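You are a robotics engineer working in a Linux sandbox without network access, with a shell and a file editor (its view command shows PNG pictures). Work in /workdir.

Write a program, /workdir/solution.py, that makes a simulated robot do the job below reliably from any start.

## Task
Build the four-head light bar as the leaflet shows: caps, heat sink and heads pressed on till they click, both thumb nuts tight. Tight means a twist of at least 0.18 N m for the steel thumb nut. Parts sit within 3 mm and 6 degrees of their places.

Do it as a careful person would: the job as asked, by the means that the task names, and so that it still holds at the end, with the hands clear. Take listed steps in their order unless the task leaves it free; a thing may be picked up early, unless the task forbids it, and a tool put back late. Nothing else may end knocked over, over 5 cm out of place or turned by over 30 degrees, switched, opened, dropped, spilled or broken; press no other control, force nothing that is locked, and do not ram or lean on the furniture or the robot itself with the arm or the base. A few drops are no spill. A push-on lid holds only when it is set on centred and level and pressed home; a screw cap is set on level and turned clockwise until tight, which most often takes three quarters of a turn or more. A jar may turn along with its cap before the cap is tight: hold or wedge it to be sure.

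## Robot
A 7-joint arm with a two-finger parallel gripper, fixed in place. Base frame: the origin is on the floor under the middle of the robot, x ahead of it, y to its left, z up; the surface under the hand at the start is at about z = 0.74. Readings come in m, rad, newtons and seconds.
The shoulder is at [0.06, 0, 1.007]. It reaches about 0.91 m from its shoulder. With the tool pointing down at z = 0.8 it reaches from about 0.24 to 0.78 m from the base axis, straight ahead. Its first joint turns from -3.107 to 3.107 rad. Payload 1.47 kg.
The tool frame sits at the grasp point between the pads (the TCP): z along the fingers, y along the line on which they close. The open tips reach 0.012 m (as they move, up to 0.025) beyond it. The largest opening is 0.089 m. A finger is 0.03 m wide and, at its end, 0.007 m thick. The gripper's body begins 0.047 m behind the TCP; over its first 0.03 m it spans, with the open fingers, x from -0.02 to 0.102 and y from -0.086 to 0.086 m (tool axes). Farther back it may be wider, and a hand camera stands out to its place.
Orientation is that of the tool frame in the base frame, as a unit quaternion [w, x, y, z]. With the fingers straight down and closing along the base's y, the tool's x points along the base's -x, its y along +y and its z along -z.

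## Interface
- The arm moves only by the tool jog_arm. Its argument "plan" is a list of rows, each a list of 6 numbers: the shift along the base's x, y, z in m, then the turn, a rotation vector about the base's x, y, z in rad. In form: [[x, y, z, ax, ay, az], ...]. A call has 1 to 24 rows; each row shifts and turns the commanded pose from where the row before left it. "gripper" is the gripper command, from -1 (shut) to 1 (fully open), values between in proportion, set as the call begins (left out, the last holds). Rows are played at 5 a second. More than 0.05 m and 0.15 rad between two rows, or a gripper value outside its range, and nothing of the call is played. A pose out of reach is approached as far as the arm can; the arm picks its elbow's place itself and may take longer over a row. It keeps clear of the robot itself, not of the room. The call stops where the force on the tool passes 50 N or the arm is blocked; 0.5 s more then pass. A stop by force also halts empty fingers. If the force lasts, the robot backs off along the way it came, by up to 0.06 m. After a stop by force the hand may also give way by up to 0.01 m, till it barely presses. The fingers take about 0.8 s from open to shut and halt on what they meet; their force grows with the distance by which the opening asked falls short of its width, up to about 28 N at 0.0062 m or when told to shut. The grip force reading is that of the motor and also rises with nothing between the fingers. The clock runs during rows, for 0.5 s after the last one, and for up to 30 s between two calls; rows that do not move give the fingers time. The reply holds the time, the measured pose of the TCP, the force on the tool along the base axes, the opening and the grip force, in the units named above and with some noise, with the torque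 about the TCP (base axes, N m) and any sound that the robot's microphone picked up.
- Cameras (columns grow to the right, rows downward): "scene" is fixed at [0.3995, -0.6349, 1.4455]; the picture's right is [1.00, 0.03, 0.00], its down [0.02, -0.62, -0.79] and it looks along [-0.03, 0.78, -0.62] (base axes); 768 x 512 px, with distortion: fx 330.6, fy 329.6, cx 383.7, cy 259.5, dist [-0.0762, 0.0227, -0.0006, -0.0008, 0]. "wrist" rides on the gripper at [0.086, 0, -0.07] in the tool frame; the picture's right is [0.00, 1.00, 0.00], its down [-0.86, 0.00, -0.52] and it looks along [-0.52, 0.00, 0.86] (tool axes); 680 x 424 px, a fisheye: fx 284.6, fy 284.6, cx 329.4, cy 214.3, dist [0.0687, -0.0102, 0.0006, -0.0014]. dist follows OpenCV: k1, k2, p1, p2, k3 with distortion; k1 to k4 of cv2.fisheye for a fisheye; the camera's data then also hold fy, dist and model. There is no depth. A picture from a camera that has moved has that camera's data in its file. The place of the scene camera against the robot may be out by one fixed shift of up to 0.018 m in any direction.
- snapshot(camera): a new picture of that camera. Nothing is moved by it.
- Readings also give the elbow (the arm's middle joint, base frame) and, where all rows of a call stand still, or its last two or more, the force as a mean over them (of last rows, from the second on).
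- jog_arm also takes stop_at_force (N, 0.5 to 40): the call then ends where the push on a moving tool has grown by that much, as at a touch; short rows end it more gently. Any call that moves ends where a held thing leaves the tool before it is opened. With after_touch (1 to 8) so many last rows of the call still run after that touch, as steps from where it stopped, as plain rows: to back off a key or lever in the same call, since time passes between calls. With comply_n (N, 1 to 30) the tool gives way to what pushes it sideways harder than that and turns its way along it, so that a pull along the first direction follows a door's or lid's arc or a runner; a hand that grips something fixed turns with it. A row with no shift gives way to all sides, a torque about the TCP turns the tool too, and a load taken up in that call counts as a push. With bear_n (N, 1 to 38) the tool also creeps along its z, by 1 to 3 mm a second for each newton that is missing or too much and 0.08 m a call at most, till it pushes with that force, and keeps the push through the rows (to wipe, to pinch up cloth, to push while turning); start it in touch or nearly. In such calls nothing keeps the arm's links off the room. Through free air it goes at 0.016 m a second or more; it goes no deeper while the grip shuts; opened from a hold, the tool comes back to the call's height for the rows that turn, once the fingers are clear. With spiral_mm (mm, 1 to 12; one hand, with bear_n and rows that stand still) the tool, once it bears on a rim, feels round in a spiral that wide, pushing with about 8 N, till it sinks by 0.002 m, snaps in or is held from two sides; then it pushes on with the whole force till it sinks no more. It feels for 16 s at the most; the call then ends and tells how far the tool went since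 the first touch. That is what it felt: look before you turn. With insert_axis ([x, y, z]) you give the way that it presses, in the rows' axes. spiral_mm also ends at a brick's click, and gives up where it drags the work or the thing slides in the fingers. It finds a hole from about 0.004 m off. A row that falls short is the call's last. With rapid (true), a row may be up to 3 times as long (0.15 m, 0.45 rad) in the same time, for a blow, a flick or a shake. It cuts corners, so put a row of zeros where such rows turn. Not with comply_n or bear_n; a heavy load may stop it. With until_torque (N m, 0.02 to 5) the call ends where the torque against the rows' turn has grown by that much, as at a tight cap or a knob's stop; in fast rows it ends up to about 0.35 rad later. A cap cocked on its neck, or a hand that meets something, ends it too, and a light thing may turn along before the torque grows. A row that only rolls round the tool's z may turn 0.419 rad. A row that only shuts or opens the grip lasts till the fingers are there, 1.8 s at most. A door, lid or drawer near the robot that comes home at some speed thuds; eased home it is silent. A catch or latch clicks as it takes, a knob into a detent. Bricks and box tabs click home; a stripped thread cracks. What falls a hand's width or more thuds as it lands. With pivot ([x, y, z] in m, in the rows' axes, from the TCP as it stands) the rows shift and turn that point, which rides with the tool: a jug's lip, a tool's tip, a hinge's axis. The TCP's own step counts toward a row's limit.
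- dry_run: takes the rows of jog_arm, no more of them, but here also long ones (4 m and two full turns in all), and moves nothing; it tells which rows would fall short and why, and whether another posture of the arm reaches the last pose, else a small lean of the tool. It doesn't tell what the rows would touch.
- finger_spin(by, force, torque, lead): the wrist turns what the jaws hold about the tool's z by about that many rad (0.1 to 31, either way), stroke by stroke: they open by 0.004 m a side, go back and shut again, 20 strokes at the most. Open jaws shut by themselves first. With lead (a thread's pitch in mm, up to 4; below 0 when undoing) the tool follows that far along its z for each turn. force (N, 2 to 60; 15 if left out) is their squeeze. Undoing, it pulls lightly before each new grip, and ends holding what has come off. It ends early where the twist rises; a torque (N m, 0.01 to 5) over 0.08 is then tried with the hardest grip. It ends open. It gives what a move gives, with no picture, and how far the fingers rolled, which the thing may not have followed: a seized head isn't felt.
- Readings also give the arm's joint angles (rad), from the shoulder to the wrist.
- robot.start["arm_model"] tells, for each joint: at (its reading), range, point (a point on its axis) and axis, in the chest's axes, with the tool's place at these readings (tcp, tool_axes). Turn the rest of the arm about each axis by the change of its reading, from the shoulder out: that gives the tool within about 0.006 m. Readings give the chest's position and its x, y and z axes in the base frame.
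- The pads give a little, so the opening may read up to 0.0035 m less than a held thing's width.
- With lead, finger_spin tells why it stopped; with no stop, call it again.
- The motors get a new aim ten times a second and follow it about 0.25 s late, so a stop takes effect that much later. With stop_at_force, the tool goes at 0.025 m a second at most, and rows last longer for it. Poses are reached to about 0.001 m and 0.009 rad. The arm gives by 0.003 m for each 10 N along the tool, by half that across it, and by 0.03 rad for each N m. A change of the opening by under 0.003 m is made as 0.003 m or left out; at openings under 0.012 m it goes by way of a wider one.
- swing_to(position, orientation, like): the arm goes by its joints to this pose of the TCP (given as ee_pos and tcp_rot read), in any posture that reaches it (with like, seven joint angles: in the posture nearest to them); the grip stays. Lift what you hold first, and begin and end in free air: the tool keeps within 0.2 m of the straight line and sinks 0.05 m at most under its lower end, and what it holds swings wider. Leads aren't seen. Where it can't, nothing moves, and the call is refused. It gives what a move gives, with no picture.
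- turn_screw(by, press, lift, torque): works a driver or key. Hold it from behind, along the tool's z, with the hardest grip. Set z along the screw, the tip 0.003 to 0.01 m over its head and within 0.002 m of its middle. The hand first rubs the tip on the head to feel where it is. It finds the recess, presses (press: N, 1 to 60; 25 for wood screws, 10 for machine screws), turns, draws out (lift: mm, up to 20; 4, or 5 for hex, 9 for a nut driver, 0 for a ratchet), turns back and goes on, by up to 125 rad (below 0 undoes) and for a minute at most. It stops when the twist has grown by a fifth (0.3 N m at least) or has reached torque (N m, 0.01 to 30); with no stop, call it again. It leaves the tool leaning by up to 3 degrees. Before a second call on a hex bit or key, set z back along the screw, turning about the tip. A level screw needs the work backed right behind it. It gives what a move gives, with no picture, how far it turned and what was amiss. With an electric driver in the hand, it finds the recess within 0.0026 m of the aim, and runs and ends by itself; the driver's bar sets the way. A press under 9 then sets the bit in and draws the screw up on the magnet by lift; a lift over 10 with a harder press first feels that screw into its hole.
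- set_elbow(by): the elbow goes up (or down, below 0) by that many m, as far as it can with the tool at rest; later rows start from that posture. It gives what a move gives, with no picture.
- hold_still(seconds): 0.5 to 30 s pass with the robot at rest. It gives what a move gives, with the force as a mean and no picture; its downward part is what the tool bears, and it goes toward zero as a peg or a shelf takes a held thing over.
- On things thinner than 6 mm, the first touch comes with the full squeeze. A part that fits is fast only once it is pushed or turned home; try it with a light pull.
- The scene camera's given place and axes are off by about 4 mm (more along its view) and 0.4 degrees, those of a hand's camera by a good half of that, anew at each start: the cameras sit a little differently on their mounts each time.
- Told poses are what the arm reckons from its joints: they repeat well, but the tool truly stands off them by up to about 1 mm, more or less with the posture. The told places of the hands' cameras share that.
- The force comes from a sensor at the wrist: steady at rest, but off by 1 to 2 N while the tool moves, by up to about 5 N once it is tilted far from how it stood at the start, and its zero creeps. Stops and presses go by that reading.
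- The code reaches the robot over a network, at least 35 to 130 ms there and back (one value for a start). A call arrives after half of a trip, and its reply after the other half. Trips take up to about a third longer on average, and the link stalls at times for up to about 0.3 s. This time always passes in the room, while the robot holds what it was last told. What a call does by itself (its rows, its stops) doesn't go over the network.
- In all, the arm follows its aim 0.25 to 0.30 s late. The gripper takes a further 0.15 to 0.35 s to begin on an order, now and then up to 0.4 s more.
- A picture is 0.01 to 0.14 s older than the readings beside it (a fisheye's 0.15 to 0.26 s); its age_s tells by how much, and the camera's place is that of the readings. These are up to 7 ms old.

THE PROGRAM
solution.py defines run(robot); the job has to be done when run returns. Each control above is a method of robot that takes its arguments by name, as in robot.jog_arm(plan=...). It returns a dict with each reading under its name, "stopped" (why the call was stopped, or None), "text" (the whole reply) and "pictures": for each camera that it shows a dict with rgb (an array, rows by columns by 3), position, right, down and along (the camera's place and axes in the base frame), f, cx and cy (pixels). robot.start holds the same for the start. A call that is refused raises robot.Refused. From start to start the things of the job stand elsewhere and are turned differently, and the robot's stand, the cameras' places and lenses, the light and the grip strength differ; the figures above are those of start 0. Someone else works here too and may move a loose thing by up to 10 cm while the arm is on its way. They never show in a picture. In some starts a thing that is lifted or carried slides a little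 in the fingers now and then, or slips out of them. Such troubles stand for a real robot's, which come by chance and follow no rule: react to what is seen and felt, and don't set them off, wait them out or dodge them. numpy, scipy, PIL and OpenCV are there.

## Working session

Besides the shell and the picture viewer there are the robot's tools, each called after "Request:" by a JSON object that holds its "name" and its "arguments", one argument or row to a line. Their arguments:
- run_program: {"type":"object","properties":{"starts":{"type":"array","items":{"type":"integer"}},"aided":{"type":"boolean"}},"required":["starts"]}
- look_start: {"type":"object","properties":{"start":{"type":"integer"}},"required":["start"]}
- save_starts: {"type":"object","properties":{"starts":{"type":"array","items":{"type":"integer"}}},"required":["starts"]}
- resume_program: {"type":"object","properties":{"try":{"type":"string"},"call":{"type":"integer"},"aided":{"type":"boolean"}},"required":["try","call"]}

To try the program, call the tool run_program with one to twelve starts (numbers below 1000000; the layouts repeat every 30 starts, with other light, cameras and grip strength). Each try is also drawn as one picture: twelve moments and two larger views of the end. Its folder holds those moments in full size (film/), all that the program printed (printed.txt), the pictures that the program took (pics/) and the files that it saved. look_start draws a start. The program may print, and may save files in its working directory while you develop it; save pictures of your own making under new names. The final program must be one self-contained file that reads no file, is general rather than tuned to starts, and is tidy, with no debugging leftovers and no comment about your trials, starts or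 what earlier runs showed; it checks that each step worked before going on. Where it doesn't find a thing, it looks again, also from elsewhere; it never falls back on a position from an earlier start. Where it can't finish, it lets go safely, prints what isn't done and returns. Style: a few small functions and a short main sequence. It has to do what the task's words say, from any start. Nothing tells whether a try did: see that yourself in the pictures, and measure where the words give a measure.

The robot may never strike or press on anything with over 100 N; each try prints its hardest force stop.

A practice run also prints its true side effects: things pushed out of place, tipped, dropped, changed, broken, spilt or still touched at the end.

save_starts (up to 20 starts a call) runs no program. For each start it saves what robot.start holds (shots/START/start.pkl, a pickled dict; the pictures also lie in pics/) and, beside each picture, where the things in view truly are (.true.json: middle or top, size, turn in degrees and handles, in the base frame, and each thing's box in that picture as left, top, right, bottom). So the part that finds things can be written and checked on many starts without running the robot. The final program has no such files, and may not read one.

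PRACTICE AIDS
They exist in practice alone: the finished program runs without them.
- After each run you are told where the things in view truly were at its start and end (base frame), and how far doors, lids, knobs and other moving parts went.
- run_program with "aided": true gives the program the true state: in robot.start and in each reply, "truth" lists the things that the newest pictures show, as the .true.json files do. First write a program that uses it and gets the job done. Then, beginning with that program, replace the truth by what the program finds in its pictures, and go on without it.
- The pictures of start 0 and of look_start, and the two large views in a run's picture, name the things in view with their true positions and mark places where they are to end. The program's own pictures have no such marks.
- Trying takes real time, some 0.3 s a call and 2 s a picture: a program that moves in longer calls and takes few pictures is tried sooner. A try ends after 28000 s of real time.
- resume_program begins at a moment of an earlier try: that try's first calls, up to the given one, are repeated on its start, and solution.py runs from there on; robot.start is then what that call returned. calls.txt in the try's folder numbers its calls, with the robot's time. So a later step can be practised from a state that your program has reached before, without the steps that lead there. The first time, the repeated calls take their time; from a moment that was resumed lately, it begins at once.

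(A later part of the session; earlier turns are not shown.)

```bash
cd /workdir && sed -n '/^#561 /,$p' runs/017_start94/log.txt | cut -c1-200 | head -20; grep -E "^#(57[1-7]) " runs/017_start94/calls.log | cut -c1-330; echo; grep -E "^#(42[5-9]|43[0-9]) " runs/017_start107/calls.log | sed 's/J\[[^]]*\]//' | cut -c1-260; grep -n "50 N\|passed" runs/017_start107/calls.log | cut -c1-400;  grep -h "PR\|proud" runs/017_start107/log.txt | awk '{print $(NF-2)}' | tr '\n' ' '
```

```text
#561 1268s/2908 proud head -0.282 clicks 1
#561 1268s/2908 === checkpoint 18
#561 1268s/2908 take head [350.84, 224.06, 0.0, 1.36, 0.0] w 50 play 7 lean 0.3 skew 0 cost 0.409
#565 1274s/2921 hover [0.02, -0.51, 0.0] -0.00426 0.852
#572 1286s/2935 close [-1.16, -0.04, -0.36] 0.00429 0.656
#573 1288s/2937 gripped 50 [0.03, -0.08, -0.57]
#573 1288s/2937 park [420.0, 40.0, 0.0, 0.95, 0.0]
#575 1293s/2944 parked at [420.38, 39.02, 21.7, 0.95, 0.0]
#575 1293s/2944 TROUBLE something is in the way where a part was to be put down
#575 1293s/2944 park [420.0, 40.0, 0.0, 1.45, 0.0]
#577 1296s/2950 parked at [420.09, 41.0, 21.81, 1.45, 0.0]
#577 1296s/2950 TROUBLE something is in the way where a part was to be put down
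#577 1296s/2950 park [420.0, 40.0, 0.0, 0.45, 0.0]
#579 1301s/2956 parked at [419.81, 40.81, 21.38, 0.45, 0.01]
#579 1301s/2956 TROUBLE something is in the way where a part was to be put down
#579 1301s/2956 park [420.0, 40.0, 0.0, 1.95, 0.0]
#581 1307s/2963 parked at [418.5, 39.71, 21.31, 1.95, 0.0]
#581 1307s/2963 TROUBLE something is in the way where a part was to be put down
#581 1307s/2964 park [420.0, 40.0, 0.0, -0.05, 0.0]
#583 1314s/2971 parked at [420.46, 39.66, 21.62, -0.05, 0.01]
#571 1285.5 jog_arm 1 [0.0, 0.0, 0.0, 0.0, 0.0, 0.0] {} -> [0.7642, -0.3021, 0.7845] F[0.0, -0.1, 0.4] M[0.05, -0.02, 0.02] g0.0636 J[-0.415, 1.093, -0.003, 0.983, 0.087, 0.773, -0.248]  {}
#572 1285.5 snapshot 0 [0] {} -> None FNone MNone gNone JNone  {'taken': ''}
#573 1287.6 jog_arm 1 [0.0, 0.0, 0.0, 0.0, 0.0, 0.0] {'gripper': -1.0} -> [0.7641, -0.3024, 0.7847] F[0.2, -0.4, 0.6] M[0.04, 0.01, 0.02] g0.05 J[-0.417, 1.091, -0.003, 0.983, 0.086, 0.773, -0.251]  {}
#574 1291.7 jog_arm 15 [-0.1849, -0.0702, 0.022, 0.0012, 0.0006, -0.4036] {} -> [0.5792, -0.3719, 0.8072] F[0.3, 0.2, 2.0] M[0.1, -0.02, 0.0] g0.05 J[-0.501, 0.592, -0.129, 1.815, 0.171, 0.443, -0.119]  {}
#575 1292.7 jog_arm 2 [-0.0, -0.0007, -0.0145, -0.0058, 0.0056, -0.0027] {'stop_at_force': 5} -> [0.5781, -0.373, 0.8064] F[-0.7, 0.2, 0.8] M[0.04, 0.03, 0.02] g0.05 J[-0.497, 0.592, -0.136, 1.819, 0.166, 0.44, -0.115] stopped in row 2: touch {}
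#576 1295.3 jog_arm 7 [0.0019, 0.0025, 0.0004, 0.0015, 0.0006, 0.4982] {} -> [0.5809, -0.3699, 0.8075] F[-0.1, -0.1, 0.2] M[0.05, 0.0, 0.02] g0.05 J[-0.731, 0.604, 0.098, 1.773, 0.187, 0.513, -0.686]  {}
#577 1296.4 jog_arm 2 [-0.0009, -0.0006, -0.0148, 0.0053, -0.0026, 0.0017] {'stop_at_force': 5} -> [0.5811, -0.3704, 0.8065] F[-0.5, 0.2, 0.8] M[0.07, 0.03, 0.04] g0.05 J[-0.731, 0.607, 0.098, 1.772, 0.188, 0.511, -0.686] stopped in row 2: touch {}

#425 1022.6 snapshot 0 [0] {} -> None FNone MNone gNone JNone  {'taken': ''}
#426 1024.5 jog_arm 1 [0.0, 0.0, 0.0, 0.0, 0.0, 0.0] {'gripper': -1.0} -> [0.7368, 0.0808, 0.7853] F[-0.1, -0.1, 0.0] M[0.04, 0.0, 0.0] g0.05   {}
#427 1028.3 jog_arm 14 [-0.1069, 0.1172, 0.1295, 0.0023, 0.0054, 0.6852] {} -> [0.6297, 0.1978, 0.9145] F[-0.3, -0.4, -1.2] M[0.08, -0.03, 0.0] g0.05   {}
#428 1029.0 jog_arm 1 [0.0, 0.0, 0.0, 0.0, 0.0, 0.0] {} -> [0.6295, 0.199, 0.9153] F[-0.2, -0.1, -1.1] M[0.04, -0.02, 0.0] g0.05   {}
#429 1029.0 snapshot 0 [0] {} -> None FNone MNone gNone JNone  {'taken': ''}
#430 1030.8 jog_arm 3 [0.0004, -0.001, -0.0215, -0.0018, -0.0008, 0.0038] {'stop_at_force': 5} -> [0.6304, 0.1968, 0.8935] F[-0.3, 0.0, -0.9] M[0.03, -0.03, 0.0] g0.05   {}
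#431 1031.5 jog_arm 1 [-0.0003, 0.0007, 0.0002, -0.0011, -0.0005, 0.0023] {} -> [0.6296, 0.1984, 0.8933] F[-0.5, -0.1, -1.0] M[0.04, -0.07, 0.0] g0.05   {}
#432 1032.3 jog_arm 1 [0.0002, -0.0002, 0.0003, 0.0024, 0.0036, -0.0031] {} -> [0.6297, 0.1981, 0.8941] F[-0.3, -0.1, -1.1] M[0.04, -0.04, 0.0] g0.05   {}
#433 1034.2 jog_arm 10 [0.0, 0.0, -0.0196, 0.0, 0.0, 0.0] {'stop_at_force': 5} -> [0.6301, 0.198, 0.8857] F[-0.6, 0.0, -0.1] M[0.01, -0.06, 0.0] g0.05  stopped in row 7: touch {}
#434 1038.5 jog_arm 17 [0.0, 0.0, -0.0162, 0.0, 0.0, 0.0] {'stop_at_force': 19} -> [0.6305, 0.1984, 0.8807] F[-0.7, -0.1, 0.6] M[0.06, -0.09, 0.0] g0.05  stopped in row 17: touch {}
#435 1040.2 jog_arm 1 [0.0, 0.0, 0.0, 0.0, 0.0, 0.0] {'gripper': 0.3} -> [0.6305, 0.1984, 0.8807] F[-0.4, 0.0, -0.1] M[0.04, -0.05, -0.01] g0.058   {}
#436 1041.6 jog_arm 4 [0.0, 0.0, 0.0425, 0.0, 0.0, 0.0] {} -> [0.63, 0.1982, 0.9232] F[-0.5, 0.0, -0.2] M[0.03, -0.07, 0.0] g0.058   {}
#437 1043.0 jog_arm 1 [0.0, 0.0, 0.0, 0.0, 0.0, 0.0] {'gripper': -0.15} -> [0.63, 0.1982, 0.9233] F[-0.4, 0.0, 0.0] M[0.03, -0.04, -0.01] g0.038   {}
#438 1043.8 jog_arm 1 [0.0, -0.0001, -0.0021, -0.0018, -0.0008, -0.0] {} -> [0.6301, 0.198, 0.921] F[-0.5, -0.1, 0.1] M[0.05, -0.06, -0.01] g0.038   {}
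#439 1047.9 jog_arm 14 [0.0, 0.0, -0.0276, 0.0, 0.0, 0.0] {'stop_at_force': 32} -> [0.6319, 0.1993, 0.904] F[-4.1, -0.8, 14.8] M[0.09, 0.18, 0.04] g0.0468   {'heard': 'snap'}
536:#536 1163.1 swing_to 0 [0] {} -> [0.6555, 0.2215, 0.9014] F[-0.8, -1.3, 2.0] M[-0.01, -0.04, -0.02] g0.0384 J[0.206, 0.456, 0.164, 1.707, -0.058, 0.744, -0.173] the force on the tool passed its limit at 50 N (the readings are from after the stop) {'stops so far': '1, the hardest at 50 N'}
537:#537 1164.4 swing_to 0 [0] {} -> [0.5459, 0.2616, 0.9023] F[-0.4, -0.4, 0.3] M[0.08, -0.03, 0.0] g0.0384 J[0.469, 0.155, 0.024, 2.164, -0.016, 0.496, 0.012]  {'stops so far': '1, the hardest at 50 N'}
538:#538 1166.0 jog_arm 1 [0.0, 0.0, 0.0, 0.0, 0.0, 0.0] {'gripper': 1.0} -> [0.5456, 0.262, 0.902] F[-0.4, -0.1, 0.2] M[0.06, -0.03, 0.0] g0.0888 J[0.469, 0.157, 0.026, 2.162, -0.014, 0.497, 0.01]  {'stops so far': '1, the hardest at 50 N'}
540:#540 1168.0 swing_to 0 [0] {} -> [0.5521, 0.1271, 0.9014] F[-0.5, -0.3, 0.3] M[0.08, -0.03, 0.01] g0.0888 J[0.333, 0.059, -0.08, 2.253, 0.009, 0.585, -0.007]  {'stops so far': '1, the hardest at 50 N'}
541:#541 1169.5 jog_arm 1 [0.0, 0.0, 0.0, 0.0, 0.0, 0.0] {'gripper': 1.0} -> [0.5525, 0.1254, 0.9015] F[-0.6, -0.2, 0.2] M[0.07, -0.06, 0.0] g0.0888 J[0.332, 0.059, -0.082, 2.253, 0.01, 0.585, -0.012]  {'stops so far': '1, the hardest at 50 N'}
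543:#543 1172.6 swing_to 0 [0] {} -> [0.1049, 0.5624, 0.9681] F[-0.4, -0.4, 0.1] M[0.09, -0.04, -0.02] g0.0888 J[1.403, 0.117, 0.091, 1.993, -0.016, 0.737, 0.016]  {'stops so far': '1, the hardest at 50 N'}
544:#544 1174.1 jog_arm 1 [0.0, 0.0, 0.0, 0.0, 0.0, 0.0] {'gripper': 1.0} -> [0.1048, 0.5625, 0.9682] F[-0.6, -0.2, 0.0] M[0.06, -0.06, -0.02] g0.0888 J[1.403, 0.117, 0.091, 1.993, -0.017, 0.737, 0.017]  {'stops so far': '1, the hardest at 50 N'}
546:#546 1175.5 swing_to 0 [0] {} -> [0.2941, 0.4301, 0.9619] F[-0.4, -0.5, -0.2] M[0.11, -0.06, -0.01] g0.0888 J[1.152, -0.014, -0.08, 2.105, -0.002, 0.929, 0.0]  {'stops so far': '1, the hardest at 50 N'}
547:#547 1176.3 jog_arm 1 [0.0, 0.0, 0.0, 0.0, 0.0, 0.0] {'gripper': 1.0} -> [0.2931, 0.4305, 0.9619] F[-0.5, -0.1, -0.1] M[0.05, -0.06, -0.01] g0.0888 J[1.154, -0.014, -0.079, 2.105, -0.002, 0.929, 0.003]  {'stops so far': '1, the hardest at 50 N'}
549:#549 1178.5 swing_to 0 [0] {} -> [0.479, 0.2486, 0.9607] F[-0.3, -0.3, 0.1] M[0.08, -0.02, 0.0] g0.0888 J[0.846, -0.016, -0.309, 2.107, -0.009, 0.935, 0.012]  {'stops so far': '1, the hardest at 50 N'}
550:#550 1180.1 jog_arm 1 [0.0, 0.0, 0.0, 0.0, 0.0, 0.0] {'gripper': 1.0} -> [0.4805, 0.2465, 0.9607] F[-0.3, -0.1, 0.0] M[0.06, -0.02, 0.0] g0.0888 J[0.845, -0.016, -0.312, 2.107, -0.007, 0.935, 0.005]  {'stops so far': '1, the hardest at 50 N'}
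552:#552 1182.0 swing_to 0 [0] {} -> [0.6157, 0.0557, 0.9678] F[-0.4, -0.3, -0.1] M[0.09, -0.03, 0.01] g0.0888 J[0.124, 0.106, -0.026, 2.002, 0.009, 0.754, -0.009]  {'stops so far': '1, the hardest at 50 N'}
553:#553 1182.8 jog_arm 1 [0.0, 0.0, 0.0, 0.0, 0.0, 0.0] {'gripper': 1.0} -> [0.6154, 0.0559, 0.9679] F[-0.5, -0.2, 0.1] M[0.07, -0.04, 0.0] g0.0888 J[0.126, 0.106, -0.026, 2.002, 0.007, 0.754, -0.009]  {'stops so far': '1, the hardest at 50 N'}
555:#555 1184.0 swing_to 0 [0] {} -> [0.727, -0.1046, 0.9676] F[-0.3, -0.1, 0.0] M[0.05, -0.03, 0.01] g0.0888 J[-0.15, 0.382, -0.007, 1.73, 0.003, 0.538, 0.0]  {'stops so far': '1, the hardest at 50 N'}
556:#556 1184.8 jog_arm 1 [0.0, 0.0, 0.0, 0.0, 0.0, 0.0] {'gripper': 1.0} -> [0.7278, -0.1046, 0.9677] F[-0.5, 0.2, 0.2] M[0.02, -0.02, -0.01] g0.0888 J[-0.15, 0.382, -0.007, 1.733, 0.003, 0.527, -0.002]  {'stops so far': '1, the hardest at 50 N'}
558:#558 1186.2 swing_to 0 [0] {} -> [0.815, 0.0855, 0.9678] F[-0.4, -0.2, 0.4] M[0.06, -0.01, 0.01] g0.0888 J[0.113, 0.689, 0.0, 1.251, -0.009, 0.698, 0.01]  {'stops so far': '1, the hardest at 50 N'}
559:#559 1187.0 jog_arm 1 [0.0, 0.0, 0.0, 0.0, 0.0, 0.0] {'gripper': 1.0} -> [0.8151, 0.0863, 0.9678] F[-0.7, -0.2, 0.1] M[0.06, -0.07, 0.01] g0.0888 J[0.112, 0.691, 0.005, 1.25, -0.007, 0.698, 0.002]  {'stops so far': '1, the hardest at 50 N'}
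561:#561 1188.3 swing_to 0 [0] {} -> [0.7751, 0.2572, 0.9676] F[-0.2, 0.1, 0.3] M[0.02, 0.02, -0.01] g0.0888 J[0.339, 0.691, 0.01, 1.25, -0.009, 0.698, 0.01]  {'stops so far': '1, the hardest at 50 N'}
562:#562 1189.1 jog_arm 1 [0.0, 0.0, 0.0, 0.0, 0.0, 0.0] {'gripper': 1.0} -> [0.7759, 0.256, 0.9677] F[-0.9, -0.1, 0.0] M[0.05, -0.1, -0.02] g0.0888 J[0.335, 0.693, 0.01, 1.246, -0.009, 0.7, 0.005]  {'stops so far': '1, the hardest at 50 N'}
564:#564 1190.6 swing_to 0 [0] {} -> [0.6179, 0.4137, 0.9679] F[-0.7, -0.1, 0.0] M[0.06, -0.07, -0.02] g0.0888 J[0.62, 0.443, 0.019, 1.642, -0.014, 0.553, 0.009]  {'stops so far': '1, the hardest at 50 N'}
565:#565 1191.3 jog_arm 1 [0.0, 0.0, 0.0, 0.0, 0.0, 0.0] {'gripper': 1.0} -> [0.6183, 0.4127, 0.9678] F[-0.9, -0.4, 0.2] M[0.09, -0.09, -0.02] g0.0888 J[0.62, 0.443, 0.019, 1.642, -0.012, 0.555, 0.009]  {'stops so far': '1, the hardest at 50 N'}
567:#567 1192.6 swing_to 0 [0] {} -> [0.4616, 0.5693, 0.9676] F[-0.4, 0.2, -0.1] M[0.01, -0.03, -0.03] g0.0888 J[0.949, 0.452, 0.009, 1.632, -0.016, 0.559, 0.009]  {'stops so far': '1, the hardest at 50 N'}
568:#568 1193.4 jog_arm 1 [0.0, 0.0, 0.0, 0.0, 0.0, 0.0] {'gripper': 1.0} -> [0.4618, 0.5694, 0.9679] F[-0.6, -0.2, 0.2] M[0.05, -0.05, -0.03] g0.0888 J[0.948, 0.452, 0.01, 1.63, -0.014, 0.559, 0.009]  {'stops so far': '1, the hardest at 50 N'}
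570:#570 1194.7 swing_to 0 [0] {} -> [0.3038, 0.7194, 0.9676] F[-0.3, -0.7, 0.4] M[0.11, -0.01, -0.01] g0.0888 J[1.236, 0.691, 0.01, 1.248, -0.009, 0.703, 0.002]  {'stops so far': '1, the hardest at 50 N'}
571:#571 1195.5 jog_arm 1 [0.0, 0.0, 0.0, 0.0, 0.0, 0.0] {'gripper': 1.0} -> [0.303, 0.72, 0.9674] F[-0.6, -0.5, 0.0] M[0.1, -0.05, -0.03] g0.0888 J[1.236, 0.693, 0.012, 1.248, -0.009, 0.7, 0.003]  {'stops so far': '1, the hardest at 50 N'}
573:#573 1199.0 swing_to 0 [0] {} -> [0.1426, 0.5375, 0.9677] F[-0.5, 0.2, -0.2] M[0.01, -0.04, -0.02] g0.0888 J[1.398, 0.08, 0.021, 2.019, 0.0, 0.799, -0.003]  {'stops so far': '1, the hardest at 50 N'}
574:#574 1199.8 jog_arm 1 [0.0, 0.0, 0.0, 0.0, 0.0, 0.0] {'gripper': 1.0} -> [0.1429, 0.5378, 0.9677] F[-0.6, -0.1, 0.1] M[0.06, -0.06, -0.02] g0.0888 J[1.398, 0.082, 0.019, 2.016, 0.002, 0.801, -0.003]  {'stops so far': '1, the hardest at 50 N'}
576:#576 1201.2 swing_to 0 [0] {} -> [0.3369, 0.3942, 0.9612] F[-1.2, -0.4, -0.1] M[0.07, -0.11, -0.02] g0.0888 J[1.127, -0.026, -0.169, 2.117, -0.002, 0.948, 0.0]  {'stops so far': '1, the hardest at 50 N'}
577:#577 1202.0 jog_arm 1 [0.0, 0.0, 0.0, 0.0, 0.0, 0.0] {'gripper': 1.0} -> [0.3365, 0.3954, 0.9607] F[-0.5, 0.1, 0.2] M[0.03, -0.06, -0.01] g0.0888 J[1.127, -0.024, -0.168, 2.115, -0.002, 0.946, 0.002]  {'stops so far': '1, the hardest at 50 N'}
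579:#579 1204.5 swing_to 0 [0] {} -> [0.5138, 0.2048, 0.9631] F[-0.8, 0.0, 0.1] M[0.05, -0.1, -0.01] g0.0888 J[0.82, 0.0, -0.396, 2.091, -0.002, 0.911, 0.005]  {'stops so far': '1, the hardest at 50 N'}
580:#580 1206.0 jog_arm 1 [0.0, 0.0, 0.0, 0.0, 0.0, 0.0] {'gripper': 1.0} -> [0.5141, 0.2036, 0.9629] F[-0.7, 0.0, 0.1] M[0.04, -0.09, -0.01] g0.0888 J[0.819, 0.0, -0.398, 2.093, -0.002, 0.911, 0.002]  {'stops so far': '1, the hardest at 50 N'}
582:#582 1208.6 swing_to 0 [0] {} -> [0.6391, 0.0198, 0.9701] F[-0.2, 0.1, 0.2] M[0.03, 0.0, -0.01] g0.0888 J[0.058, 0.148, -0.023, 1.962, -0.003, 0.709, 0.005]  {'stops so far': '1, the hardest at 50 N'}
583:#583 1210.2 jog_arm 1 [0.0, 0.0, 0.0, 0.0, 0.0, 0.0] {'gripper': 1.0} -> [0.6394, 0.0182, 0.9688] F[-0.4, -0.1, 0.1] M[0.05, -0.02, 0.0] g0.0888 J[0.056, 0.15, -0.024, 1.962, -0.002, 0.705, 0.0]  {'stops so far': '1, the hardest at 50 N'}
585:#585 1211.7 swing_to 0 [0] {} -> [0.7626, -0.1398, 0.9675] F[-0.6, 0.1, 0.5] M[0.04, -0.03, 0.0] g0.0888 J[-0.19, 0.52, -0.009, 1.527, 0.007, 0.593, 0.0]  {'stops so far': '1, the hardest at 50 N'}
586:#586 1212.5 jog_arm 1 [0.0, 0.0, 0.0, 0.0, 0.0, 0.0] {'gripper': 1.0} -> [0.7626, -0.1395, 0.9682] F[-0.6, 0.0, 0.3] M[0.05, -0.04, 0.0] g0.0888 J[-0.19, 0.518, -0.007, 1.527, 0.005, 0.593, -0.002]  {'stops so far': '1, the hardest at 50 N'}
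588:#588 1213.8 swing_to 0 [0] {} -> [0.81, 0.1201, 0.9671] F[-0.4, 0.3, 0.2] M[0.01, -0.03, -0.02] g0.0888 J[0.161, 0.691, -0.002, 1.253, -0.002, 0.698, 0.0]  {'stops so far': '1, the hardest at 50 N'}
589:#589 1214.6 jog_arm 1 [0.0, 0.0, 0.0, 0.0, 0.0, 0.0] {'gripper': 1.0} -> [0.8104, 0.1198, 0.9679] F[-0.7, 0.0, 0.1] M[0.04, -0.05, -0.01] g0.0888 J[0.159, 0.691, -0.002, 1.251, 0.0, 0.696, 0.0]  {'stops so far': '1, the hardest at 50 N'}
591:#591 1216.6 swing_to 0 [0] {} -> [0.7434, 0.2891, 0.9671] F[-0.7, -0.1, 0.1] M[0.05, -0.06, -0.03] g0.0888 J[0.396, 0.616, 0.005, 1.374, -0.003, 0.649, 0.002]  {'stops so far': '1, the hardest at 50 N'}
592:#592 1218.1 jog_arm 1 [0.0, 0.0, 0.0, 0.0, 0.0, 0.0] {'gripper': 1.0} -> [0.7429, 0.2906, 0.968] F[-0.7, -0.1, 0.3] M[0.03, -0.05, -0.02] g0.0888 J[0.398, 0.616, 0.005, 1.37, -0.005, 0.651, 0.005]  {'stops so far': '1, the hardest at 50 N'}
594:#594 1219.5 swing_to 0 [0] {} -> [0.5835, 0.4476, 0.9684] F[-0.6, 0.0, 0.5] M[0.03, -0.03, -0.03] g0.0888 J[0.691, 0.422, 0.019, 1.674, -0.012, 0.543, 0.012]  {'stops so far': '1, the hardest at 50 N'}
595:#595 1220.3 jog_arm 1 [0.0, 0.0, 0.0, 0.0, 0.0, 0.0] {'gripper': 1.0} -> [0.5838, 0.4466, 0.9682] F[-0.6, -0.2, 0.3] M[0.04, -0.03, -0.02] g0.0888 J[0.689, 0.422, 0.019, 1.672, -0.01, 0.545, 0.012]  {'stops so far': '1, the hardest at 50 N'}
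597:#597 1221.7 swing_to 0 [0] {} -> [0.4274, 0.6044, 0.9681] F[-0.8, 0.0, -0.1] M[0.03, -0.08, -0.06] g0.0888 J[1.011, 0.487, 0.017, 1.573, -0.01, 0.581, 0.005]  {'stops so far': '1, the hardest at 50 N'}
598:#598 1222.5 jog_arm 1 [0.0, 0.0, 0.0, 0.0, 0.0, 0.0] {'gripper': 1.0} -> [0.428, 0.6037, 0.9684] F[-0.8, -0.2, 0.1] M[0.05, -0.07, -0.05] g0.0888 J[1.009, 0.487, 0.016, 1.574, -0.01, 0.581, 0.005]  {'stops so far': '1, the hardest at 50 N'}
600:#600 1223.8 swing_to 0 [0] {} -> [0.263, 0.7317, 0.9676] F[-1.0, -0.8, 0.1] M[0.13, -0.09, -0.06] g0.0888 J[1.281, 0.691, 0.026, 1.25, -0.023, 0.7, 0.01]  {'stops so far': '1, the hardest at 50 N'}
601:#601 1224.5 jog_arm 1 [0.0, 0.0, 0.0, 0.0, 0.0, 0.0] {'gripper': 1.0} -> [0.2638, 0.7324, 0.9678] F[-0.6, -0.4, 0.4] M[0.06, -0.05, -0.05] g0.0888 J[1.283, 0.695, 0.024, 1.243, -0.026, 0.705, 0.012]  {'stops so far': '1, the hardest at 50 N'}
603:#603 1229.9 swing_to 0 [0] {} -> [0.8983, -0.0242, 0.9009] F[-0.4, -0.3, -0.3] M[0.07, -0.02, 0.0] g0.0888 J[-0.094, 1.093, 0.045, 0.824, 0.41, 0.623, -0.695]  {'stops so far': '1, the hardest at 50 N'}
< truncated lines 90-112 >
...02, 1.665, 0.007, 0.545, -0.005]  {'stops so far': '1, the hardest at 50 N'}
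637:#637 1268.2 swing_to 0 [0] {} -> [0.3417, 0.6925, 0.9679] F[-0.6, -0.2, 0.3] M[0.04, -0.05, -0.05] g0.0888 J[1.171, 0.639, 0.021, 1.337, -0.021, 0.665, 0.012]  {'stops so far': '1, the hardest at 50 N'}
638:#638 1269.8 jog_arm 1 [0.0, 0.0, 0.0, 0.0, 0.0, 0.0] {'gripper': 1.0} -> [0.3399, 0.6935, 0.968] F[-0.7, -0.4, 0.4] M[0.05, -0.05, -0.05] g0.0888 J[1.175, 0.639, 0.019, 1.333, -0.023, 0.667, 0.017]  {'stops so far': '1, the hardest at 50 N'}
640:#640 1273.6 swing_to 0 [0] {} -> [0.1051, 0.5627, 0.9688] F[-0.7, -0.4, 0.1] M[0.08, -0.07, -0.03] g0.0888 J[1.424, 0.119, 0.068, 1.988, -0.012, 0.744, 0.007]  {'stops so far': '1, the hardest at 50 N'}
641:#641 1275.2 jog_arm 1 [0.0, 0.0, 0.0, 0.0, 0.0, 0.0] {'gripper': 1.0} -> [0.1045, 0.563, 0.9688] F[-0.5, -0.4, 0.1] M[0.08, -0.04, -0.03] g0.0888 J[1.426, 0.12, 0.07, 1.986, -0.014, 0.744, 0.009]  {'stops so far': '1, the hardest at 50 N'}
643:#643 1277.3 swing_to 0 [0] {} -> [0.2927, 0.4322, 0.9615] F[-0.4, -0.3, 0.2] M[0.08, -0.02, 0.0] g0.0888 J[1.176, -0.01, -0.098, 2.103, -0.003, 0.927, 0.007]  {'stops so far': '1, the hardest at 50 N'}
644:#644 1278.9 jog_arm 1 [0.0, 0.0, 0.0, 0.0, 0.0, 0.0] {'gripper': 1.0} -> [0.2931, 0.4307, 0.962] F[-0.4, -0.3, 0.2] M[0.08, -0.02, -0.01] g0.0888 J[1.175, -0.014, -0.099, 2.107, -0.003, 0.925, 0.005]  {'stops so far': '1, the hardest at 50 N'}
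646:#646 1281.3 swing_to 0 [0] {} -> [0.4797, 0.2475, 0.9612] F[-0.4, -0.2, 0.0] M[0.06, -0.02, 0.0] g0.0888 J[0.866, -0.019, -0.33, 2.11, -0.01, 0.932, 0.012]  {'stops so far': '1, the hardest at 50 N'}
647:#647 1282.8 jog_arm 1 [0.0, 0.0, 0.0, 0.0, 0.0, 0.0] {'gripper': 1.0} -> [0.4797, 0.2475, 0.9612] F[-0.6, -0.1, 0.1] M[0.06, -0.06, -0.01] g0.0888 J[0.866, -0.019, -0.33, 2.11, -0.01, 0.932, 0.012]  {'stops so far': '1, the hardest at 50 N'}
649:#649 1284.8 swing_to 0 [0] {} -> [0.6152, 0.0563, 0.968] F[-0.4, -0.4, 0.3] M[0.09, -0.02, 0.01] g0.0888 J[0.115, 0.11, -0.014, 1.995, -0.002, 0.766, 0.002]  {'stops so far': '1, the hardest at 50 N'}
650:#650 1285.5 jog_arm 1 [0.0, 0.0, 0.0, 0.0, 0.0, 0.0] {'gripper': 1.0} -> [0.6154, 0.0561, 0.9684] F[-0.3, -0.5, 0.6] M[0.1, 0.01, 0.01] g0.0888 J[0.115, 0.108, -0.014, 1.993, -0.002, 0.766, 0.0]  {'stops so far': '1, the hardest at 50 N'}
652:#652 1286.8 swing_to 0 [0] {} -> [0.7272, -0.1045, 0.9675] F[-0.4, -0.1, 0.7] M[0.07, 0.02, -0.01] g0.0888 J[-0.148, 0.38, -0.009, 1.737, 0.009, 0.527, -0.009]  {'stops so far': '1, the hardest at 50 N'}
653:#653 1287.5 jog_arm 1 [0.0, 0.0, 0.0, 0.0, 0.0, 0.0] {'gripper': 1.0} -> [0.7272, -0.105, 0.9684] F[-0.5, -0.4, 0.3] M[0.09, -0.01, 0.03] g0.0888 J[-0.147, 0.379, -0.01, 1.738, 0.007, 0.522, -0.007]  {'stops so far': '1, the hardest at 50 N'}
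655:#655 1289.1 swing_to 0 [0] {} -> [0.8149, 0.0864, 0.968] F[-0.6, -0.2, 0.6] M[0.07, -0.02, 0.0] g0.0888 J[0.117, 0.691, -0.003, 1.251, 0.002, 0.698, 0.002]  {'stops so far': '1, the hardest at 50 N'}
656:#656 1289.9 jog_arm 1 [0.0, 0.0, 0.0, 0.0, 0.0, 0.0] {'gripper': 1.0} -> [0.8148, 0.0861, 0.9675] F[-0.4, -0.4, 0.3] M[0.09, 0.0, 0.02] g0.0888 J[0.117, 0.689, -0.003, 1.253, 0.002, 0.695, 0.002]  {'stops so far': '1, the hardest at 50 N'}
658:#658 1291.2 swing_to 0 [0] {} -> [0.7744, 0.2577, 0.9676] F[-0.6, -0.1, 0.3] M[0.06, -0.03, 0.0] g0.0888 J[0.342, 0.693, 0.005, 1.244, -0.01, 0.709, 0.01]  {'stops so far': '1, the hardest at 50 N'}
659:#659 1292.0 jog_arm 1 [0.0, 0.0, 0.0, 0.0, 0.0, 0.0] {'gripper': 1.0} -> [0.7755, 0.2559, 0.9679] F[-0.9, -0.2, 0.3] M[0.06, -0.06, -0.02] g0.0888 J[0.34, 0.695, 0.005, 1.241, -0.009, 0.709, 0.01]  {'stops so far': '1, the hardest at 50 N'}
661:#661 1294.1 swing_to 0 [0] {} -> [0.6197, 0.4121, 0.9673] F[-0.4, -0.2, 0.4] M[0.05, 0.0, -0.01] g0.0888 J[0.627, 0.445, 0.009, 1.642, 0.002, 0.553, -0.005]  {'stops so far': '1, the hardest at 50 N'}
662:#662 1295.7 jog_arm 1 [0.0, 0.0, 0.0, 0.0, 0.0, 0.0] {'gripper': 1.0} -> [0.6186, 0.4127, 0.9683] F[-0.6, -0.2, 0.5] M[0.05, 0.0, -0.01] g0.0888 J[0.628, 0.443, 0.009, 1.642, 0.0, 0.555, -0.002]  {'stops so far': '1, the hardest at 50 N'}
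664:#664 1297.8 swing_to 0 [0] {} -> [0.4629, 0.5687, 0.9683] F[-0.5, -0.3, 0.5] M[0.04, -0.01, -0.02] g0.0888 J[0.937, 0.45, 0.019, 1.632, -0.023, 0.557, 0.017]  {'stops so far': '1, the hardest at 50 N'}
665:#665 1299.3 jog_arm 1 [0.0, 0.0, 0.0, 0.0, 0.0, 0.0] {'gripper': 1.0} -> [0.462, 0.5692, 0.968] F[-0.4, -0.4, 0.4] M[0.06, 0.0, -0.01] g0.0888 J[0.941, 0.45, 0.019, 1.634, -0.024, 0.555, 0.019]  {'stops so far': '1, the hardest at 50 N'}
667:#667 1300.7 swing_to 0 [0] {} -> [0.3037, 0.72, 0.9686] F[-0.7, -0.4, 0.4] M[0.07, -0.05, -0.05] g0.0888 J[1.236, 0.695, 0.01, 1.237, -0.01, 0.712, 0.009]  {'stops so far': '1, the hardest at 50 N'}
668:#668 1301.4 jog_arm 1 [0.0, 0.0, 0.0, 0.0, 0.0, 0.0] {'gripper': 1.0} -> [0.3037, 0.7202, 0.9684] F[-0.6, -0.6, 0.3] M[0.11, -0.03, -0.03] g0.0888 J[1.236, 0.695, 0.012, 1.239, -0.009, 0.709, 0.009]  {'stops so far': '1, the hardest at 50 N'}
670:#670 1306.6 swing_to 0 [0] {} -> [0.7714, -0.0695, 0.9004] F[-0.7, -0.7, 0.4] M[0.1, -0.06, -0.01] g0.0888 J[-0.117, 0.901, -0.023, 0.925, 0.131, 1.215, -0.827]  {'stops so far': '1, the hardest at 50 N'}
671:#671 1307.4 jog_arm 1 [0.0, 0.0, 0.0, 0.0, 0.0, 0.0] {'gripper': 1.0} -> [0.771, -0.068, 0.9004] F[-0.5, -0.3, 0.5] M[0.08, -0.02, -0.01] g0.0888 J[-0.113, 0.897, -0.024, 0.93, 0.129, 1.213, -0.826]  {'stops so far': '1, the hardest at 50 N'}
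673:#673 1308.9 jog_arm 1 [-0.0001, -0.0004, 0.0002, 0.0029, -0.001, -0.0036] {'gripper': 0.44} -> [0.7709, -0.068, 0.9003] F[-0.6, -0.2, 0.3] M[0.06, -0.04, -0.01] g0.064 J[-0.117, 0.89, -0.023, 0.944, 0.136, 1.201, -0.82]  {'stops so far': '1, the hardest at 50 N'}
674:#674 1309.6 jog_arm 1 [0.0, 0.0, 0.0, 0.0, 0.0, 0.0] {} -> [0.7709, -0.068, 0.9003] F[-0.5, -0.2, 0.3] M[0.07, -0.04, -0.01] g0.064 J[-0.117, 0.89, -0.023, 0.944, 0.136, 1.201, -0.82]  {'stops so far': '1, the hardest at 50 N'}
675:#675 1314.9 jog_arm 15 [0.0, -0.0004, -0.1168, -0.0027, 0.0012, 0.0044] {'stop_at_force': 5} -> [0.7713, -0.0683, 0.7844] F[-0.5, -0.3, 0.3] M[0.09, -0.03, -0.01] g0.064 J[-0.122, 1.005, -0.007, 1.073, 0.141, 0.962, -0.857]  {'stops so far': '1, the hardest at 50 N'}
676:#676 1315.7 jog_arm 1 [0.0, 0.0, 0.0, 0.0, 0.0, 0.0] {} -> [0.771, -0.0682, 0.7842] F[-0.4, -0.4, 0.4] M[0.09, -0.01, 0.0] g0.064 J[-0.122, 1.005, -0.007, 1.075, 0.141, 0.96, -0.857]  {'stops so far': '1, the hardest at 50 N'}
678:#678 1317.7 jog_arm 1 [0.0, 0.0, 0.0, 0.0, 0.0, 0.0] {'gripper': -1.0} -> [0.7711, -0.0683, 0.7844] F[-0.4, -0.3, 0.1] M[0.08, -0.03, -0.01] g0.05 J[-0.122, 1.004, -0.007, 1.075, 0.141, 0.96, -0.857]  {'stops so far': '1, the hardest at 50 N'}
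679:#679 1320.7 jog_arm 9 [-0.082, 0.0899, 0.0221, -0.0078, 0.0007, -0.6232] {} -> [0.6889, 0.0209, 0.8063] F[-0.5, -0.2, -0.4] M[0.06, -0.03, 0.0] g0.05 J[0.19, 0.634, -0.183, 1.688, 0.159, 0.691, -0.099]  {'stops so far': '1, the hardest at 50 N'}
680:#680 1321.8 jog_arm 2 [0.0002, 0.0007, -0.0139, 0.0046, -0.0057, 0.0006] {'stop_at_force': 5} -> [0.6887, 0.0225, 0.7919] F[-0.6, -0.2, -0.6] M[0.06, -0.05, 0.0] g0.05 J[0.182, 0.654, -0.169, 1.696, 0.173, 0.653, -0.11]  {'stops so far': '1, the hardest at 50 N'}
681:#681 1322.6 jog_arm 1 [0.0002, -0.0005, 0.0003, -0.002, 0.0001, -0.0012] {} -> [0.6896, 0.0219, 0.7927] F[-0.6, -0.2, -0.7] M[0.06, -0.06, 0.0] g0.05 J[0.182, 0.656, -0.171, 1.693, 0.171, 0.656, -0.112]  {'stops so far': '1, the hardest at 50 N'}
682:#682 1323.4 jog_arm 1 [-0.0003, -0.0002, -0.0002, -0.002, 0.0001, -0.0012] {} -> [0.6888, 0.0215, 0.7924] F[-0.5, 0.1, -0.9] M[0.03, -0.04, -0.01] g0.05 J[0.187, 0.651, -0.176, 1.705, 0.169, 0.642, -0.099]  {'stops so far': '1, the hardest at 50 N'}
683:#683 1325.3 jog_arm 7 [0.0, 0.0, -0.014, 0.0, 0.0, 0.0] {'stop_at_force': 4} -> [0.6897, 0.021, 0.7845] F[-0.2, -0.5, 1.0] M[0.13, 0.0, -0.01] g0.05 J[0.183, 0.668, -0.171, 1.702, 0.173, 0.63, -0.103] stopped in row 7: touch {'stops so far': '1, the hardest at 50 N'}
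684:#684 1326.5 jog_arm 1 [0.0, 0.0, 0.0, 0.0, 0.0, 0.0] {'gripper': 0.3} -> [0.6889, 0.0215, 0.7847] F[-0.5, -0.3, 0.5] M[0.08, -0.03, 0.0] g0.058 J[0.185, 0.667, -0.171, 1.705, 0.173, 0.628, -0.101]  {'stops so far': '1, the hardest at 50 N'}
685:#685 1328.2 jog_arm 5 [0.0, 0.0, 0.116, 0.0, 0.0, 0.0] {} -> [0.6887, 0.0218, 0.9001] F[-0.5, -0.3, -0.2] M[0.09, -0.04, 0.0] g0.058 J[0.201, 0.489, -0.199, 1.63, 0.12, 0.878, -0.066]  {'stops so far': '1, the hardest at 50 N'}
686:#686 1329.3 swing_to 0 [0] {} -> [0.6862, 0.0219, 0.8986] F[-0.6, 0.0, 0.1] M[0.04, -0.05, -0.01] g0.058 J[0.035, 0.592, 0.0, 1.419, 0.002, 1.127, 0.002]  {'stops so far': '1, the hardest at 50 N'}
687:#687 1330.7 jog_arm 1 [0.0, 0.0, 0.0, 0.0, 0.0, 0.0] {'gripper': 1.0} -> [0.6862, 0.0217, 0.8988] F[-0.6, 0.1, 0.3] M[0.04, -0.05, 0.0] g0.0888 J[0.035, 0.592, -0.002, 1.417, 0.003, 1.129, 0.002]  {'stops so far': '1, the hardest at 50 N'}
689:#689 1332.1 jog_arm 1 [0.0001, -0.0001, -0.0001, -0.0021, 0.004, -0.0029] {'gripper': 0.44} -> [0.6863, 0.0217, 0.8988] F[-0.5, -0.1, 0.1] M[0.07, -0.03, -0.02] g0.064 J[0.04, 0.597, -0.005, 1.41, -0.003, 1.138, 0.007]  {'stops so far': '1, the hardest at 50 N'}
690:#690 1332.9 jog_arm 1 [0.0, 0.0, 0.0, 0.0, 0.0, 0.0] {} -> [0.6863, 0.0217, 0.8988] F[-0.2, -0.3, 0.1] M[0.09, 0.0, -0.01] g0.064 J[0.04, 0.597, -0.005, 1.41, -0.003, 1.138, 0.007]  {'stops so far': '1, the hardest at 50 N'}
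691:#691 1338.0 jog_arm 15 [0.0, -0.0001, -0.1133, 0.006, -0.0019, -0.0029] {'stop_at_force': 5} -> [0.6861, 0.0212, 0.7857] F[-0.9, -0.1, 0.4] M[0.05, -0.1, -0.01] g0.064 J[0.033, 0.737, 0.0, 1.518, 0.003, 0.885, 0.0]  {'stops so far': '1, the hardest at 50 N'}
692:#692 1338.8 jog_arm 1 [0.0001, 0.0002, -0.0001, -0.0012, 0.0012, -0.0017] {} -> [0.686, 0.0212, 0.7857] F[-0.6, -0.5, 0.4] M[0.11, -0.04, -0.01] g0.064 J[0.033, 0.737, 0.0, 1.52, 0.003, 0.883, 0.0]  {'stops so far': '1, the hardest at 50 N'}
693:#693 1339.5 jog_arm 1 [0.0002, 0.0002, -0.0001, -0.0012, 0.0012, -0.0017] {} -> [0.6866, 0.0218, 0.7844] F[-0.4, -0.2, 0.3] M[0.08, -0.01, -0.01] g0.064 J[0.033, 0.745, 0.0, 1.504, 0.009, 0.897, 0.005]  {'stops so far': '1, the hardest at 50 N'}
694:#694 1340.3 jog_arm 1 [0.0, 0.0, 0.0, 0.0, 0.0, 0.0] {} -> [0.6865, 0.022, 0.7849] F[-0.4, -0.4, 0.2] M[0.1, -0.03, 0.0] g0.064 J[0.033, 0.744, 0.0, 1.506, 0.009, 0.897, 0.005]  {'stops so far': '1, the hardest at 50 N'}
696:#696 1342.4 jog_arm 1 [0.0, 0.0, 0.0, 0.0, 0.0, 0.0] {'gripper': -1.0} -> [0.6866, 0.0216, 0.785] F[-0.4, -0.4, 0.4] M[0.09, -0.03, -0.01] g0.05 J[0.031, 0.744, 0.0, 1.506, 0.009, 0.897, 0.005]  {'stops so far': '1, the hardest at 50 N'}
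697:#697 1346.9 jog_arm 17 [-0.0564, 0.1767, 0.1295, -0.0057, -0.0087, 0.7632] {} -> [0.6308, 0.1942, 0.92] F[-4.8, -7.1, 6.9] M[-0.05, 0.06, -0.07] g0.05 J[0.182, 0.492, 0.192, 1.522, -0.112, 1.133, -0.384]  {'stops so far': '1, the hardest at 50 N'}
698:#698 1347.7 jog_arm 1 [0.0, 0.0, 0.0, 0.0, 0.0, 0.0] {} -> [0.6307, 0.1942, 0.9198] F[-5.2, -7.2, 6.9] M[-0.03, 0.04, -0.06] g0.05 J[0.182, 0.492, 0.192, 1.522, -0.11, 1.133, -0.386]  {'stops so far': '1, the hardest at 50 N'}
700:#700 1349.5 jog_arm 4 [-0.0005, 0.0041, -0.0263, 0.0085, 0.0057, 0.0038] {'stop_at_force': 5} -> [0.6301, 0.1949, 0.9116] F[-5.0, -5.7, 3.1] M[-0.1, 0.12, 0.0] g0.05 J[0.183, 0.501, 0.192, 1.532, -0.113, 1.119, -0.384] stopped in row 3: touch {'stops so far': '1, the hardest at 50 N'}
701:#701 1351.6 jog_arm 3 [0.0, 0.0, 0.0, 0.0, 0.0, 0.0] {'bear_n': 6, 'spiral_mm': 4} -> [0.6196, 0.1837, 0.9074] F[-7.1, -7.6, 3.9] M[-0.14, 0.26, 0.04] g0.05 J[0.162, 0.464, 0.192, 1.6, -0.101, 1.094, -0.403]  {'the tool went since the first touch': [-0.0103, -0.0112, -0.0041], 'stops so far': '1, the hardest at 50 N'}
702:#702 1352.4 jog_arm 1 [0.0, 0.0, 0.0, 0.0, 0.0, 0.0] {} -> [0.6194, 0.1835, 0.9073] F[-7.3, -7.3, 3.6] M[-0.16, 0.25, 0.04] g0.05 J[0.162, 0.464, 0.192, 1.602, -0.101, 1.094, -0.403]  {'stops so far': '1, the hardest at 50 N'}
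704:#704 1353.5 jog_arm 1 [0.0, 0.0, 0.004, 0.0, 0.0, 0.0] {} -> [0.6188, 0.183, 0.9076] F[-5.9, -6.7, -1.2] M[-0.22, 0.25, -0.01] g0.05 J[0.164, 0.471, 0.19, 1.587, -0.105, 1.115, -0.4]  {'stops so far': '1, the hardest at 50 N'}
705:#705 1354.5 jog_arm 4 [0.0114, 0.0153, -0.0141, 0.0159, -0.0171, 0.0162] {'stop_at_force': 5} -> [0.6179, 0.1816, 0.9069] F[-8.5, -6.3, 1.1] M[-0.16, 0.28, 0.05] g0.05 J[0.168, 0.475, 0.188, 1.581, -0.112, 1.127, -0.4] stopped in row 2: touch {'stops so far': '1, the hardest at 50 N'}
706:#706 1361.0 jog_arm 3 [0.0, 0.0, 0.0, 0.0, 0.0, 0.0] {'bear_n': 6, 'spiral_mm': 4} -> [0.5935, 0.159, 0.8761] F[-1.2, -0.7, 0.4] M[0.05, 0.0, -0.03] g0.05 J[0.089, 0.312, 0.202, 1.955, -0.035, 0.763, -0.466] stopped in row 3: it sank and bears again, or is held from two sides {'the tool went since the first touch': [-0.0246, -0.0227, -0.031], 'stops so far': '1, the hardest at 50 N'}
707:#707 1363.1 jog_arm 8 [0.0, 0.0, -0.0072, 0.0, 0.0, 0.0] {'stop_at_force': 19} -> [0.5938, 0.1587, 0.8758] F[-5.6, -2.1, 11.1] M[0.14, 0.37, 0.01] g0.05 J[0.086, 0.318, 0.204, 1.948, -0.028, 0.768, -0.475]  {'stops so far': '1, the hardest at 50 N'}
708:#708 1365.1 jog_arm 1 [0.0, 0.0, 0.0, 0.0, 0.0, 0.0] {'gripper': 0.3} -> [0.5938, 0.1587, 0.8759] F[-0.3, -0.4, 0.1] M[0.1, 0.0, -0.02] g0.058 J[0.084, 0.316, 0.204, 1.95, -0.026, 0.768, -0.476]  {'stops so far': '1, the hardest at 50 N'}
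709:#709 1366.7 jog_arm 5 [0.0, 0.0, 0.0473, 0.0, 0.0, 0.0] {} -> [0.5934, 0.1591, 0.9156] F[-0.4, -0.5, 0.0] M[0.11, 0.0, -0.02] g0.058 J[0.084, 0.258, 0.209, 1.908, -0.019, 0.862, -0.476]  {'stops so far': '1, the hardest at 50 N'}
710:#710 1367.9 jog_arm 1 [0.0, 0.0, 0.0, 0.0, 0.0, 0.0] {'gripper': -0.15} -> [0.5933, 0.1591, 0.9159] F[-0.6, -0.2, 0.4] M[0.06, -0.04, -0.02] g0.038 J[0.084, 0.257, 0.209, 1.908, -0.019, 0.862, -0.476]  {'stops so far': '1, the hardest at 50 N'}
711:#711 1369.3 jog_arm 4 [0.0367, 0.039, 0.0053, -0.07, 0.1033, -0.0011] {} -> [0.63, 0.1981, 0.9207] F[-0.5, -0.4, 0.1] M[0.11, -0.03, -0.01] g0.038 J[0.176, 0.499, 0.202, 1.51, -0.103, 1.147, -0.374]  {'stops so far': '1, the hardest at 50 N'}
712:#712 1373.4 jog_arm 14 [0.0, 0.0, -0.0276, 0.0, 0.0, 0.0] {'stop_at_force': 32} -> [0.632, 0.1995, 0.904] F[-4.2, -0.9, 15.7] M[0.09, 0.11, 0.02] g0.0468 J[0.178, 0.515, 0.201, 1.539, -0.108, 1.091, -0.372]  {'stops so far': '1, the hardest at 50 N'}
713:#713 1374.5 jog_arm 2 [0.0, 0.0, 0.04, 0.0, 0.0, 0.0] {} -> [0.6301, 0.1978, 0.9334] F[-0.4, -0.6, 0.3] M[0.13, -0.01, -0.01] g0.0352 J[0.178, 0.489, 0.202, 1.491, -0.101, 1.175, -0.37] stopped in row 2: the held thing left the tool {'stops so far': '1, the hardest at 50 N'}
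-0.597 -0.697 -0.697 -0.897 -0.732 -0.732 -0.232 -0.232 -0.232 -0.332 -0.832 -0.332 -0.532 -0.0316 -0.132 -3.16 -1.36 -3.16 
```

```bash
cd /workdir; ls; ls tmp; cat tmp/build.sh; wc -l tmp/src/* 2>/dev/null || wc -l src/*
```

```text
pics
runs
shots
solution.py
src
start0
tmp
bars.pkl
base.py
build.sh
cal21.pkl
cam.py
d0.py
d1.py
d2.py
d3.py
d4.py
d5.py
d6.py
d7.py
dev.py
dims.pkl
dims.py
found30.pkl
found32.pkl
found35.pkl
found37.pkl
found38.pkl
found41.pkl
found42.pkl
found45.pkl
found47.pkl
found54.pkl
found58.pkl
found59.pkl
l.png
l0.png
l1.png
l2.png
l3.png
l4.png
l42.png
l5.png
lib.py
m1.py
m_parts.py
m_phys.py
m_scene0.png
m_scene1.png
m_survey.py
m_wrist0.png
m_wrist1.png
mont.py
o1.txt
o2.txt
p1.py
p2.py
p3.py
p4.py
pfit.py
q1.py
q2.py
q3.py
q4.py
s1.py
s2.py
s3.py
show.sh
src_v1
state16.pkl
sumlog.py
sv30.pkl
sv32.pkl
sv35.pkl
sv37.pkl
sv38.pkl
sv41.pkl
sv42.pkl
sv45.pkl
sv47.pkl
sv54.pkl
sv58.pkl
sv59.pkl
t1.py
t2.py
t3.py
t4.py
t5.py
t6.py
tab.py
tri1.py
v1.py
v2.py
#!/bin/bash
# build.sh dev [resume_state] | build.sh final
cd /workdir
if [ "$1" = final ]; then cat src/[a-y]_*.py | grep -v '#DEV$' > solution.py
else cat src/[a-y]_*.py tmp/dev.py > solution.py; [ -n "$2" ] && echo "RESUME='$2'" >> solution.py; fi
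python -c "import ast;ast.parse(open('/workdir/solution.py').read())"
   92 src/a_geom.py
  164 src/b_view.py
  196 src/c_arm.py
  207 src/d_models.py
  214 src/e_find.py
  238 src/f_plan.py
  339 src/g_work.py
 1450 total
```

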